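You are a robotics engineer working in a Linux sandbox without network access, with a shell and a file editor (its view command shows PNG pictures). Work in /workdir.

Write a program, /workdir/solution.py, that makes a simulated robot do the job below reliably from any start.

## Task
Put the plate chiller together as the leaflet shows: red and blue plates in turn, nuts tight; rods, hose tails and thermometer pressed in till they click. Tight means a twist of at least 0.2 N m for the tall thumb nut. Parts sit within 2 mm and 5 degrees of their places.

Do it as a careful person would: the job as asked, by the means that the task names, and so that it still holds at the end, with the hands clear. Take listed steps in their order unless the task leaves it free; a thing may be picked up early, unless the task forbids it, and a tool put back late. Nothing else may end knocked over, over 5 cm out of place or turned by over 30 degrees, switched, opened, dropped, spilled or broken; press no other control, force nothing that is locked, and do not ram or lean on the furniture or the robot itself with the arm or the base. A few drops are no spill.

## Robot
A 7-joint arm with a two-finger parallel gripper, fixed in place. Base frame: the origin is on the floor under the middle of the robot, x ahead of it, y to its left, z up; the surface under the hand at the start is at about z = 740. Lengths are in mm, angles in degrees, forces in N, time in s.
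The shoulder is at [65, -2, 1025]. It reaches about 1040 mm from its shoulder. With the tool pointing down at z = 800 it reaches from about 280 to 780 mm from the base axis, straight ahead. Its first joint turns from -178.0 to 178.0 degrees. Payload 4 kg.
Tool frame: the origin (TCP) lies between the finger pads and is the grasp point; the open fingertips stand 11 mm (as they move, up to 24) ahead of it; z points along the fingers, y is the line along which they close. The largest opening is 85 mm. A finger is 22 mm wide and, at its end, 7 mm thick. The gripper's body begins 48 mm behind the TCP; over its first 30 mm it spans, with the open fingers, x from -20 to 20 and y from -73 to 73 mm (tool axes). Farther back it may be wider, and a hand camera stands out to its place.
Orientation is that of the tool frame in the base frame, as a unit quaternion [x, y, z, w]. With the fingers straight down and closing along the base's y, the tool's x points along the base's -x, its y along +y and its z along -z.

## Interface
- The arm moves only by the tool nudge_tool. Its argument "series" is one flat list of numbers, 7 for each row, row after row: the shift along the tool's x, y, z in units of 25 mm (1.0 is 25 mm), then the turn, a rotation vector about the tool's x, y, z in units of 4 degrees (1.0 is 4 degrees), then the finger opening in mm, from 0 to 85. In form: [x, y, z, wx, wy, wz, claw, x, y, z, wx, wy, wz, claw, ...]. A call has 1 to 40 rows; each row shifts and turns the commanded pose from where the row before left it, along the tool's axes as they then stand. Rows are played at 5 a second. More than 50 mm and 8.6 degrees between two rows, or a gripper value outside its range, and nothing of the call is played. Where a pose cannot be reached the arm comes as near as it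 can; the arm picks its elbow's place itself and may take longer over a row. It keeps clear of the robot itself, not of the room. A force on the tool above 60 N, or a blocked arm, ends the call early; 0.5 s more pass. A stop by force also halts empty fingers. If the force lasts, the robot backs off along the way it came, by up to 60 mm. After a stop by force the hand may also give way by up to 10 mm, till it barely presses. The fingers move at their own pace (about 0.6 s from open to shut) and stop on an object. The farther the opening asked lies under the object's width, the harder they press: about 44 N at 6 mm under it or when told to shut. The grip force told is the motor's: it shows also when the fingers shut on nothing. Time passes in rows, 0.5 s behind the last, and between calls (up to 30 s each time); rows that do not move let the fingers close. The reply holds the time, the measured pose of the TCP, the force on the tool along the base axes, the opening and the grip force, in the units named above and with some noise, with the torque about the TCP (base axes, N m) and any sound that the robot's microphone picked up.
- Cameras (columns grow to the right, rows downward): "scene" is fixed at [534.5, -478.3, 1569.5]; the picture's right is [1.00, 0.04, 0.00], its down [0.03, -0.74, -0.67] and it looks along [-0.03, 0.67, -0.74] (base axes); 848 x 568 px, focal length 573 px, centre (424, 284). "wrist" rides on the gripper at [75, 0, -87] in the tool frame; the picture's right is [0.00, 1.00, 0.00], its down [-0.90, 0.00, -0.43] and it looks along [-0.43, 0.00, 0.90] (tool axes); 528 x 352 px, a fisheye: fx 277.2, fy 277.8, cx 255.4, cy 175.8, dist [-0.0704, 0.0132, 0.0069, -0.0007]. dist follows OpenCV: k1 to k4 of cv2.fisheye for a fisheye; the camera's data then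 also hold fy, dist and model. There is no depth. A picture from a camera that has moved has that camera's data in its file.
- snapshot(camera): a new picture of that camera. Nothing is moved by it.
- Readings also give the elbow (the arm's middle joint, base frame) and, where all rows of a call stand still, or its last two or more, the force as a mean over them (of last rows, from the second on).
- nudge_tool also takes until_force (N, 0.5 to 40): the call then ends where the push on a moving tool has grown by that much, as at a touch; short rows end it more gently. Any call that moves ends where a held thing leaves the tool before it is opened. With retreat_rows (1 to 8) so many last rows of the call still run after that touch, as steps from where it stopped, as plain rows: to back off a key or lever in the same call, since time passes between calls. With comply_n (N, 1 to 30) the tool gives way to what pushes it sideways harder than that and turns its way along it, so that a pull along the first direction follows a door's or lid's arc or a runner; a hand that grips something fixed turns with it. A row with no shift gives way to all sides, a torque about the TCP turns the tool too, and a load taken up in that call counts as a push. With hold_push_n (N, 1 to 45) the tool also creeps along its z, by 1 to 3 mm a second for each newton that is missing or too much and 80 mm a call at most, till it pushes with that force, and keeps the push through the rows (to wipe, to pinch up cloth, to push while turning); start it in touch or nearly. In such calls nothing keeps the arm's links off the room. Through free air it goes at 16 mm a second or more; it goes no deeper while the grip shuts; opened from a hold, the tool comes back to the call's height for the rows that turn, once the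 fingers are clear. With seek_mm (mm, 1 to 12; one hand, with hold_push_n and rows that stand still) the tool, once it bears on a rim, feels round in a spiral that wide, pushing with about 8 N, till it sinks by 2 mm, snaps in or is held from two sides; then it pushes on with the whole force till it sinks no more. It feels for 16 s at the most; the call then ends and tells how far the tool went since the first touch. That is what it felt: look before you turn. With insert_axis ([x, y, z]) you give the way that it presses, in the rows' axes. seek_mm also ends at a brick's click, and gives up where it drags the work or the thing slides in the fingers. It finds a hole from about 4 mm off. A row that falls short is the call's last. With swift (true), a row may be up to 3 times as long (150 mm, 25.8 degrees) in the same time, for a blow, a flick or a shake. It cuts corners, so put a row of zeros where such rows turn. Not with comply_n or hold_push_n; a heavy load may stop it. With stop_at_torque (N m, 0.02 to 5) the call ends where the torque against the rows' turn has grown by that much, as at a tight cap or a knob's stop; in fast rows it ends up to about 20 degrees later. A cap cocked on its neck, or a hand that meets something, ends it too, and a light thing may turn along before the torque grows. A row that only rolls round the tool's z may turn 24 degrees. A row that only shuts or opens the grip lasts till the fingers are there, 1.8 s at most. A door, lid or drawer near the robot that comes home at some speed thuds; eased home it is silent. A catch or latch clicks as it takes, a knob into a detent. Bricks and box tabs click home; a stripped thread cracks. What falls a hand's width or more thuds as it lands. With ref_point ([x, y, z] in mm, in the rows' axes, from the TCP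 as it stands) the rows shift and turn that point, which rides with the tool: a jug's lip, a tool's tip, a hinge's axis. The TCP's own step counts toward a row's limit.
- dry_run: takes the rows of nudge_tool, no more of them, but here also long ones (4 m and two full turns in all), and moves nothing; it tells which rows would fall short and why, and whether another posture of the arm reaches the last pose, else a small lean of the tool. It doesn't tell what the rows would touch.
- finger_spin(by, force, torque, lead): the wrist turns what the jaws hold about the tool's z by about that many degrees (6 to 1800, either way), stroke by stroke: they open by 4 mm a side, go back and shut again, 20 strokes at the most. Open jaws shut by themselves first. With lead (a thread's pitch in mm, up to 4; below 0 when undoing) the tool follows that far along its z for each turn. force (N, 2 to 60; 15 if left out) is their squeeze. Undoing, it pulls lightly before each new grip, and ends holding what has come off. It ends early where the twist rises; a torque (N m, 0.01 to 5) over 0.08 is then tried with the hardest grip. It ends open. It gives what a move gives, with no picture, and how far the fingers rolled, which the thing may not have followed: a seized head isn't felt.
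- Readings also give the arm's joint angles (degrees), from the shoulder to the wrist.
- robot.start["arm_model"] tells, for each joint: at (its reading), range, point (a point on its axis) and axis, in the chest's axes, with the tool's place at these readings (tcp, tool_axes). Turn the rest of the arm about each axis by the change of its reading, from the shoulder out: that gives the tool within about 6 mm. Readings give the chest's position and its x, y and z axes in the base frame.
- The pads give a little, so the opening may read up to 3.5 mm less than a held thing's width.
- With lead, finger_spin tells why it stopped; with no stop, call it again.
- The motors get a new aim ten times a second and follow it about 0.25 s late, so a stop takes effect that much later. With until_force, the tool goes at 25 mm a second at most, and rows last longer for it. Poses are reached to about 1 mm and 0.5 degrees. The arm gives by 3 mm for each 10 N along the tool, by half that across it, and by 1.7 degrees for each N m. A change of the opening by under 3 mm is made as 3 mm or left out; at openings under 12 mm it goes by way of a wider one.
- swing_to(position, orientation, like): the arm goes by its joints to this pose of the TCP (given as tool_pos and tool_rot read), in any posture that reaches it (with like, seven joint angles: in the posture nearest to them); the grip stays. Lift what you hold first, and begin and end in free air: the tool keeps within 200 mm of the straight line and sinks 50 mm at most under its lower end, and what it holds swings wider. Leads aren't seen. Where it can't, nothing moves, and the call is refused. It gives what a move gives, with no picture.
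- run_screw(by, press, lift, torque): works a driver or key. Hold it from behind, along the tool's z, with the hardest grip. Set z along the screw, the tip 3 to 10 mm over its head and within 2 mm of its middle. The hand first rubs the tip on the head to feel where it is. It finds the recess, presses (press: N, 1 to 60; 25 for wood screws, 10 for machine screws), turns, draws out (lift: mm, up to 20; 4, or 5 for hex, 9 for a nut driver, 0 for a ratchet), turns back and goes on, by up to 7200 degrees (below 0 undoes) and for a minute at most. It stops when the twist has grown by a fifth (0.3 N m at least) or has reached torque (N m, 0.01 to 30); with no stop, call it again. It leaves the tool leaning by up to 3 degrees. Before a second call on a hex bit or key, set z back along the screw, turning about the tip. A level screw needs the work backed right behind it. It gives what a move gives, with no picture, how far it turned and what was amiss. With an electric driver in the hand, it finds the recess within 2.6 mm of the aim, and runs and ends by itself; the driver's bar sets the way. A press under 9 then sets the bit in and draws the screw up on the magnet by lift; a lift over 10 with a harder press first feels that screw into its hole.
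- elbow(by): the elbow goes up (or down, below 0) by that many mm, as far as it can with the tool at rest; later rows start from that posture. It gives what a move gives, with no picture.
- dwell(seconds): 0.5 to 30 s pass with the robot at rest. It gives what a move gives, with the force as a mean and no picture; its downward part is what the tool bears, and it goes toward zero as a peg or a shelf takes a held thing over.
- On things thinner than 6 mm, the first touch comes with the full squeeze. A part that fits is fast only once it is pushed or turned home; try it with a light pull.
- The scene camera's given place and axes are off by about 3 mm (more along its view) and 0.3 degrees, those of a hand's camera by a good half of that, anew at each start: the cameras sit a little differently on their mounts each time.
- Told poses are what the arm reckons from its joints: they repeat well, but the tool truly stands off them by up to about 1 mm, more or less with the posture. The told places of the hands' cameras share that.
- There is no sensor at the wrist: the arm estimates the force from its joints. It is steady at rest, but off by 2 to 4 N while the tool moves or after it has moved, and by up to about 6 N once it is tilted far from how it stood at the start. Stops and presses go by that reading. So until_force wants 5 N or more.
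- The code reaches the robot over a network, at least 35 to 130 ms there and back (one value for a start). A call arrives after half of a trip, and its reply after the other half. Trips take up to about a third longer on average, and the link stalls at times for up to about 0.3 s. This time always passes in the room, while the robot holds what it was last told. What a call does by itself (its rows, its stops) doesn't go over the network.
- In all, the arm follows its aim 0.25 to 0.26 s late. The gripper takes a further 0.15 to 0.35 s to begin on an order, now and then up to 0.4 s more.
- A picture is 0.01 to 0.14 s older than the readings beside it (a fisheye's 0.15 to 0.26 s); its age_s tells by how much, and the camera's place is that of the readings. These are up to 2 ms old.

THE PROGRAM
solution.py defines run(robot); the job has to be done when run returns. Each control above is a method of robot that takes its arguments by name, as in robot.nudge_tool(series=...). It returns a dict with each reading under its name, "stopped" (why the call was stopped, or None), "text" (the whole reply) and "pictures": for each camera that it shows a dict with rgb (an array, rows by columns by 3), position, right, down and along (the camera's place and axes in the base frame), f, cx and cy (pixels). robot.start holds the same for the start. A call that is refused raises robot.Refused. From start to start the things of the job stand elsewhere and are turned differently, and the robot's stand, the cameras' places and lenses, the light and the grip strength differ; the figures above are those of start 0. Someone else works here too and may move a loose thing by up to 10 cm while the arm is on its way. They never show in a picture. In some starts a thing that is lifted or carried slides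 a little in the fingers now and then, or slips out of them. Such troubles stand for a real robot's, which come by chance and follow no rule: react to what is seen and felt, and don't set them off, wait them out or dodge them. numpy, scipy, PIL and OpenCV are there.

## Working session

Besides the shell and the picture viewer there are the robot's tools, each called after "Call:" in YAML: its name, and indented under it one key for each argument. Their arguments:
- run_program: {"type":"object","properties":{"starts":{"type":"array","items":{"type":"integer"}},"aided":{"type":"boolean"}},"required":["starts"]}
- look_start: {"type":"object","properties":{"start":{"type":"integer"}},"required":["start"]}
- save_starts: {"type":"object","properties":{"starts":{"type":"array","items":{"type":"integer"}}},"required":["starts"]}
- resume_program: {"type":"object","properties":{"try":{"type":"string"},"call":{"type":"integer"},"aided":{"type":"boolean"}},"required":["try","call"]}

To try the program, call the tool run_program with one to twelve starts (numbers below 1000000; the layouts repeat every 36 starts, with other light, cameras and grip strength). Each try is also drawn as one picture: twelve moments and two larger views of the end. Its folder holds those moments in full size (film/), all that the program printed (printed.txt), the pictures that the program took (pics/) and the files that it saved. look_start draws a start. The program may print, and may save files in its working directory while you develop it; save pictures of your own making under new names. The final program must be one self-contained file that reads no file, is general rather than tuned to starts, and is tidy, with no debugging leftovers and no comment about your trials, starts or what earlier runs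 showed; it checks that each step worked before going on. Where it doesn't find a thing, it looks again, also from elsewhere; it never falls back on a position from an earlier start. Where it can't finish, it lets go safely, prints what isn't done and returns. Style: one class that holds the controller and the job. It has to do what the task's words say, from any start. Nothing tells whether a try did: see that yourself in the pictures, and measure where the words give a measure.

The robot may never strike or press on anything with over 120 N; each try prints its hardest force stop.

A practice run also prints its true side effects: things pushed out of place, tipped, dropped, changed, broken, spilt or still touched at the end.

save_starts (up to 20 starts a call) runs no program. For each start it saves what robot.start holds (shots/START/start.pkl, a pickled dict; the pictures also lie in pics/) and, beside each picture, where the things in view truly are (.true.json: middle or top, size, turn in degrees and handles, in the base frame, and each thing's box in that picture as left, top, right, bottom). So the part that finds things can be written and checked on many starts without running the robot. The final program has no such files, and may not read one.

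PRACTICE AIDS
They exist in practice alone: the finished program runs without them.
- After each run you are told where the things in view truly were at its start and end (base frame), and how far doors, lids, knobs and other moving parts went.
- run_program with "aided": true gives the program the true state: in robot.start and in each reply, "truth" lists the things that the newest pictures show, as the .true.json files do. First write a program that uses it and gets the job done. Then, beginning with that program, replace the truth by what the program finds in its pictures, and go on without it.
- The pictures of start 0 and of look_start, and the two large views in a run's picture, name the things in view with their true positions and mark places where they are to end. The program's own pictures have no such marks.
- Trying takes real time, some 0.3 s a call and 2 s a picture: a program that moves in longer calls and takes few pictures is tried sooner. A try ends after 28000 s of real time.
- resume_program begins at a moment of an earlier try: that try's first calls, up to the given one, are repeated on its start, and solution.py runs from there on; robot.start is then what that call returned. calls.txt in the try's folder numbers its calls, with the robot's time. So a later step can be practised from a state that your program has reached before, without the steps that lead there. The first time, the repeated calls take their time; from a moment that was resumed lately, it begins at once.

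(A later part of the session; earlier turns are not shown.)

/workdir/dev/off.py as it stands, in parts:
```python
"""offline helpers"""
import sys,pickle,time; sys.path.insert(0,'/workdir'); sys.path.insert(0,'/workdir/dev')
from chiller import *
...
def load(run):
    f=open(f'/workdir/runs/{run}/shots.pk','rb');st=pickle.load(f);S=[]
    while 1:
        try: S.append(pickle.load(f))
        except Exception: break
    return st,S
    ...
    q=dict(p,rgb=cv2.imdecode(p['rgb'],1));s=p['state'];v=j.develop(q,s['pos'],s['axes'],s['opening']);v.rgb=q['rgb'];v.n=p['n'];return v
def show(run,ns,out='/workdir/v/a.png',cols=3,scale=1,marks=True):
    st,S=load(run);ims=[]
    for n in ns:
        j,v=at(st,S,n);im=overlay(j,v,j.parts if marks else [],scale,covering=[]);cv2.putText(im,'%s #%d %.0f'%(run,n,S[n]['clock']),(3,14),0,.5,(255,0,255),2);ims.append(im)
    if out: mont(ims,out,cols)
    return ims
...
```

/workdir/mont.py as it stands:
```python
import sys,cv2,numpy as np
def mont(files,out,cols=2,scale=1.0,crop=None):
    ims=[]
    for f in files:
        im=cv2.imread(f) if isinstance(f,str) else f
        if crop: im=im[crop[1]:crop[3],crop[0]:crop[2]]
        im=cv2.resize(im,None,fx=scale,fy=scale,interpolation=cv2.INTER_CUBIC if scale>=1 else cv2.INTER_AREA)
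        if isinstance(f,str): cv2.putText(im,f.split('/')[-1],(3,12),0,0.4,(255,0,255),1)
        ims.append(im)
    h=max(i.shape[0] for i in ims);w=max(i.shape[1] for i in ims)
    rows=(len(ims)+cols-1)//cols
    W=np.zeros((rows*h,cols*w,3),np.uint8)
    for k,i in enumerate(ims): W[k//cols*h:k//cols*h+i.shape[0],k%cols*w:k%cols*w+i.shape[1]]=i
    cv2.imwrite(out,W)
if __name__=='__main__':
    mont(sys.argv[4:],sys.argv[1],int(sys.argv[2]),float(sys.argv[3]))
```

```bash
cd /workdir/dev; cat > /tmp/c5.py <<'E'
import sys; sys.path.insert(0,"/workdir/dev")
from off import *
ims=[]
for d in sorted(glob.glob(f'/workdir/runs/{sys.argv[1]}_start*')):
    im=cv2.imread(d+'/film.png')[600:1000,660:1260].copy();cv2.putText(im,d[-3:],(5,30),0,1,(255,0,255),2);ims.append(im)
mont(ims,'/workdir/v/a.png',3)
E
python3 /tmp/c5.py 031; ls ../runs/031_start205/film; python3 -c "
import cv2;print(cv2.imread('/workdir/runs/031_start205/film.png').shape)"
```

```text
00_0s.png
01_56s.png
02_120s.png
03_197s.png
04_314s.png
05_487s.png
06_671s.png
07_917s.png
08_1129s.png
09_1395s.png
10_1636s.png
11_1914s.png
(1000, 1280, 3)
```

View /workdir/v/a.png

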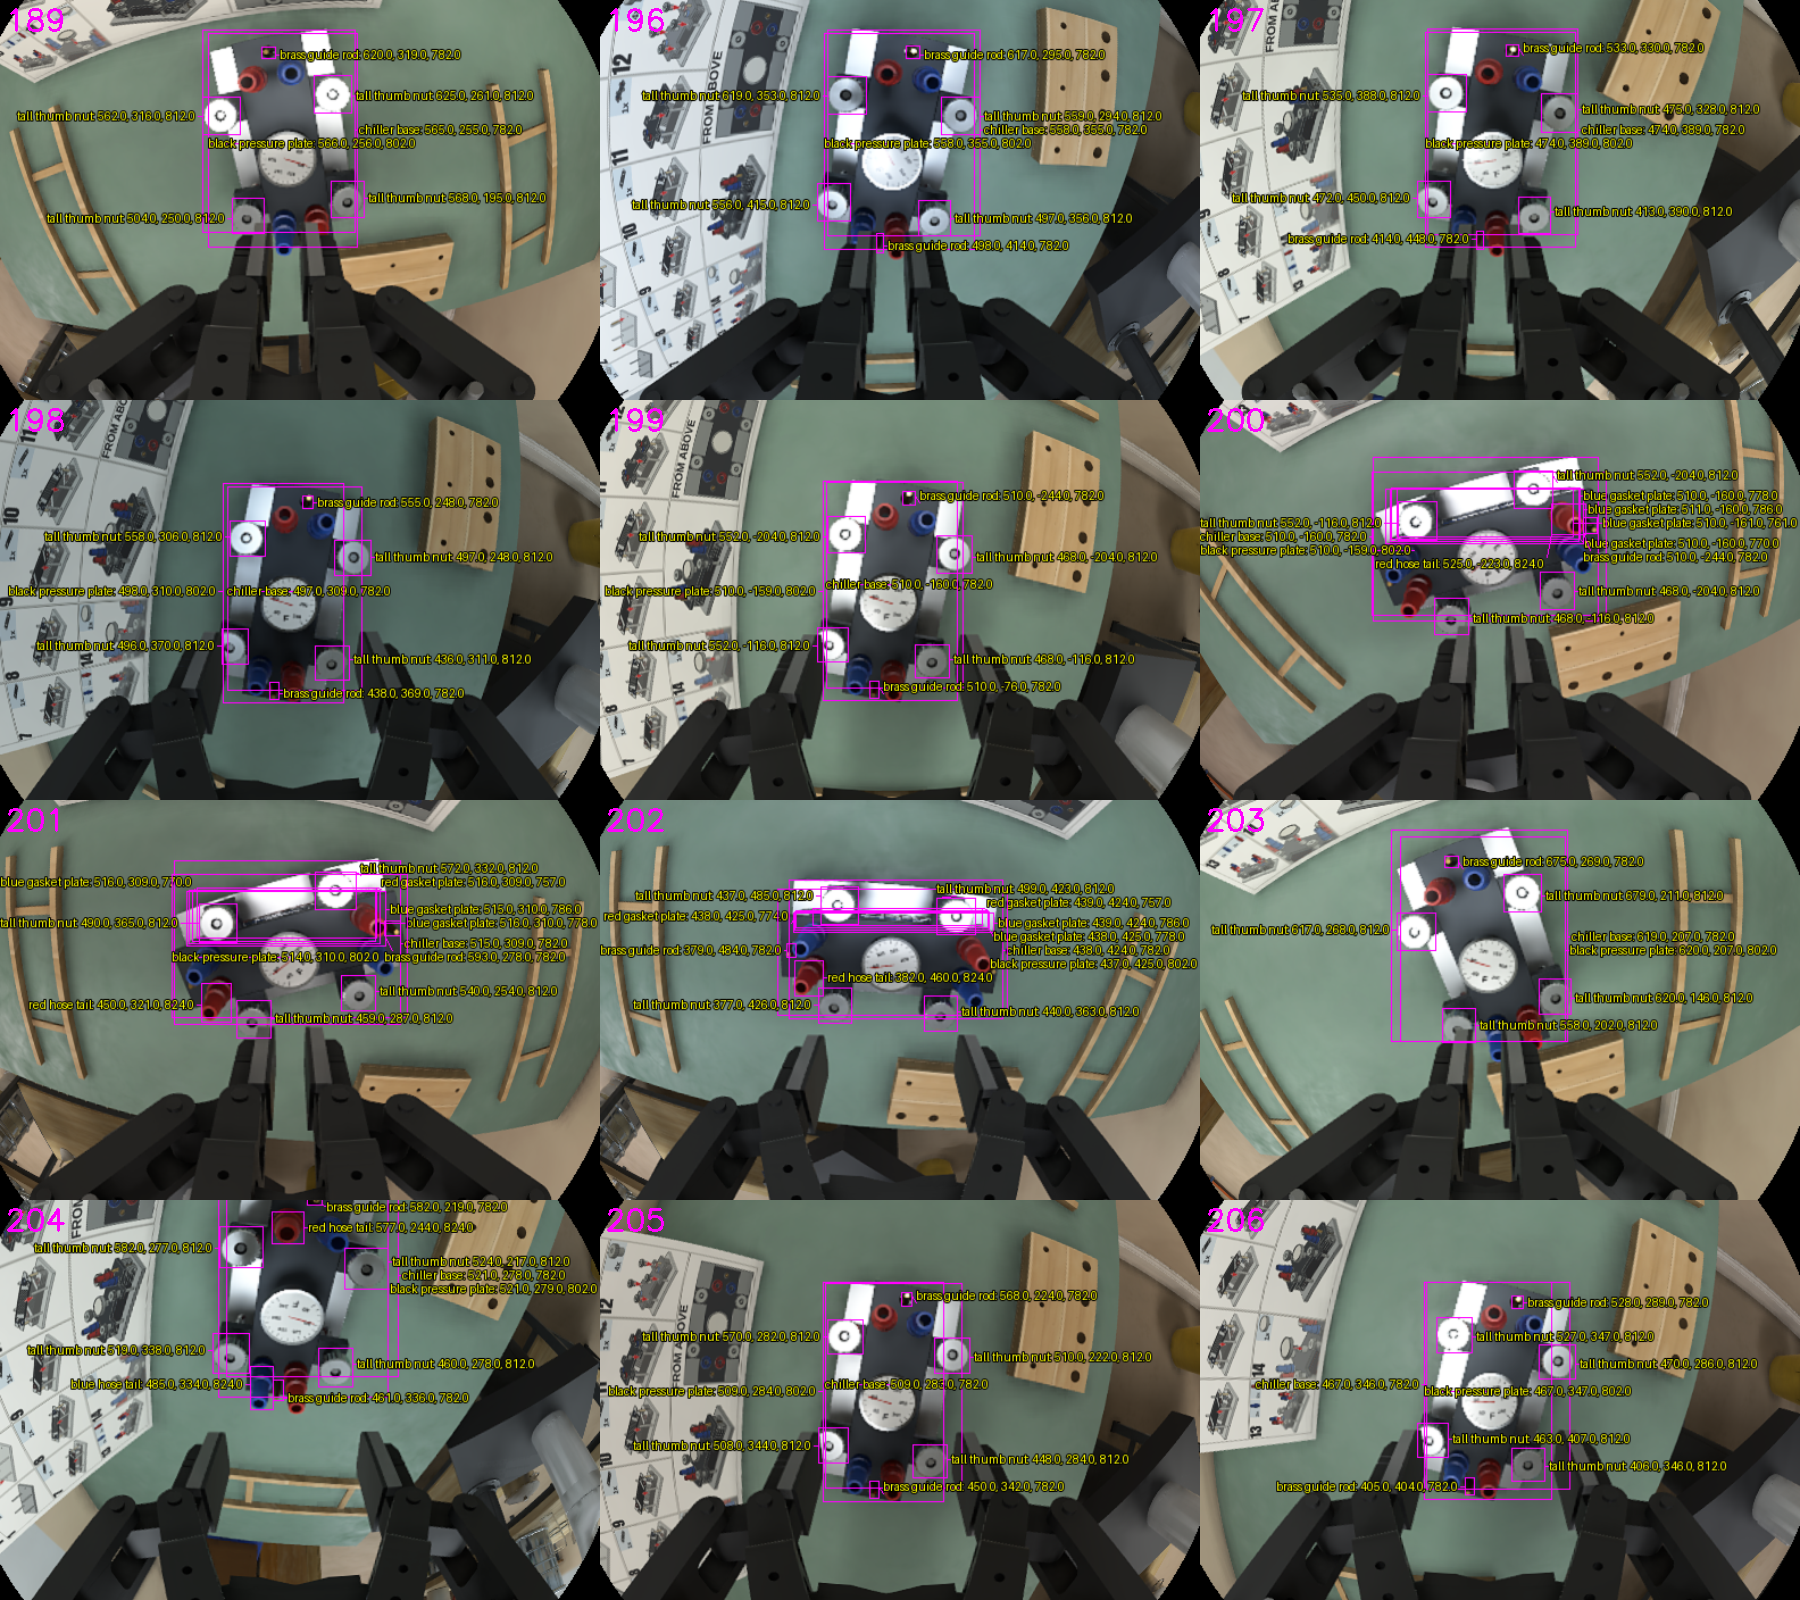

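```bash
cd /workdir/dev; cat > /tmp/c6.py <<'E'
import sys; sys.path.insert(0,"/workdir/dev")
from off import *
ims=[]
for s,b in ((196,(558,355)),(203,(619,207)),(205,(509,283))):
    d=f'/workdir/runs/031_start{s}'
    im=cv2.imread(sorted(glob.glob(d+'/film/*.png'))[-1]);c=json.load(open(d+'/pics/000_scene.json'))
    x,y,z=(np.array([*b,810.])-c['position'])@np.array([c['right'],c['down'],c['along']]).T
    u=(x/z*c['f']+c['cx'],y/z*c['f']+c['cy']);print(im.shape,u)
    ims.append(cv2.resize(cv2.getRectSubPix(im,(150,120),u),None,fx=4,fy=4,interpolation=cv2.INTER_CUBIC))
for s in (196,203,205):
    f=sorted(glob.glob(f'/workdir/runs/031_start{s}/pics/*_wrist.png'),key=lambda f:int(os.path.basename(f).split('_')[0]))[-1]
    ims.append(cv2.resize(cv2.imread(f)[:280,80:430],(600,480),interpolation=cv2.INTER_CUBIC))
mont(ims,'/workdir/v/a.png',3)
E
python3 /tmp/c6.py; sed -n 260,330p src/60_job.py
```

```text
(400, 640, 3) (np.float64(441.401286362961), np.float64(269.0072091540516))
(400, 640, 3) (np.float64(428.11748293171775), np.float64(217.0439215276854))
(400, 640, 3) (np.float64(429.4820650362781), np.float64(228.2390922922539))

    def fit_nuts(self):
        """All nuts are run down first and then tightened crosswise by turns, so that the pressure plate stays level."""
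        nuts = []
        for stud in STUDS:
            nuts.append(self.install('nut', None, lambda: self.set_nut(stud)))
            self.attempt(lambda: self.run_down(nuts[-1]))
        for _ in range(3):
            slack = nuts
            for _ in range(10):
                slack = [nut for nut in slack if not self.attempt(lambda: self.tighten(nut))]
            if slack:
                raise RuntimeError('a thumb nut does not get tight')

    def fit_tails(self):
        def push_tail():
            seated = [part.pos for part in self.parts if part.kind == 'tail' and part.fixed]
            free = [socket for socket in SOCKETS[self.held.colour]
                    if all(level_distance(point_of(self.cover, *socket, 0), pos) > 10 for pos in seated)]
            self.push_in(self.cover, (*free[-1], 13))

        self.attempt(self.sight_cover)
        for _ in range(4):
            self.install('tail', None, push_tail)

    def fit_thermometer(self):
        self.install('thermometer', None, lambda: self.push_in(self.cover, (0, 0, 10.5)))

    def let_go(self):
        """Sets down whatever is still in the hand, and lifts the hand clear."""
        self.back_off()
        if self.held is not None:
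            self.put_aside()
        self.rise(TABLE + 220)

    def run(self):
        steps = [('finding the kit', lambda: self.attempt(self.survey)), ('guide rods', self.fit_rods),
                 ('gasket plates', self.fit_plates), ('pressure plate', self.fit_cover), ('thumb nuts', self.fit_nuts),
                 ('hose tails', self.fit_tails), ('thermometer', self.fit_thermometer)]
        try:
            while steps:
                steps[0][1]()
                steps.pop(0)
            print('The plate chiller is put together.')
        except Exception as problem:
            print(f'Stopped: {problem}. Not done:', ', '.join(name for name, _ in steps))
        try:
            self.attempt(self.let_go)
        except Exception as problem:
            print(f'The hand could not be cleared: {problem}.')


def run(robot):
    ChillerAssembly(robot).run()
```

View /workdir/v/a.png

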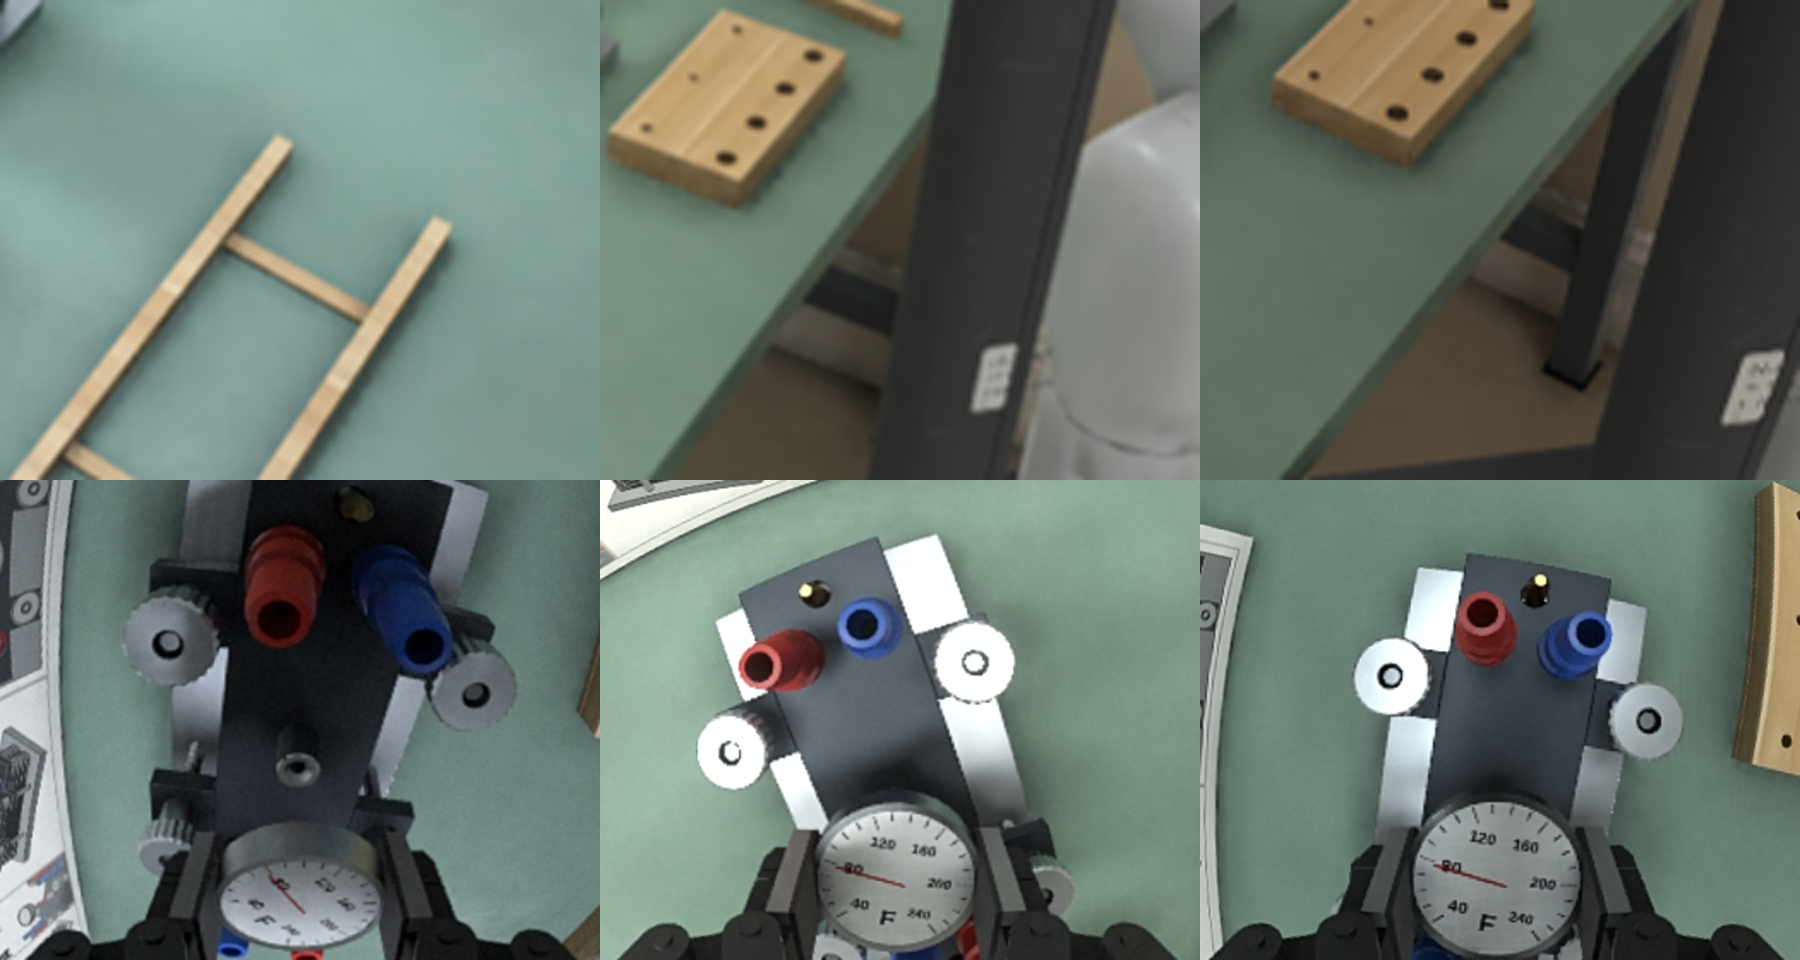

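```bash
cd /workdir/dev; cat > /tmp/c6.py <<'E'
import sys; sys.path.insert(0,"/workdir/dev")
from off import *
ims=[]
for d in sorted(glob.glob(f'/workdir/runs/{sys.argv[1]}_start*')):
    im=cv2.imread(sorted(glob.glob(d+'/film/*.png'))[-1]).astype(np.float32)
    b,g,r=im[...,0],im[...,1],im[...,2]
    red=cv2.GaussianBlur(np.float32((r>2*g)&(r>2*b)&(r>70)),(0,0),14);blue=cv2.GaussianBlur(np.float32((b>1.8*r)&(b>1.5*g)&(b>70)),(0,0),14)
    u=cv2.minMaxLoc(np.minimum(red,blue))[3]
    o=cv2.resize(cv2.getRectSubPix(np.uint8(im),(200,140),(float(u[0]),float(u[1]))),None,fx=2.4,fy=2.4,interpolation=cv2.INTER_CUBIC);cv2.putText(o,d[-3:],(5,30),0,1,(255,0,255),2);ims.append(o)
mont(ims,'/workdir/v/a.png',4)
E
python3 /tmp/c6.py 031
```

```text
(no output)
```

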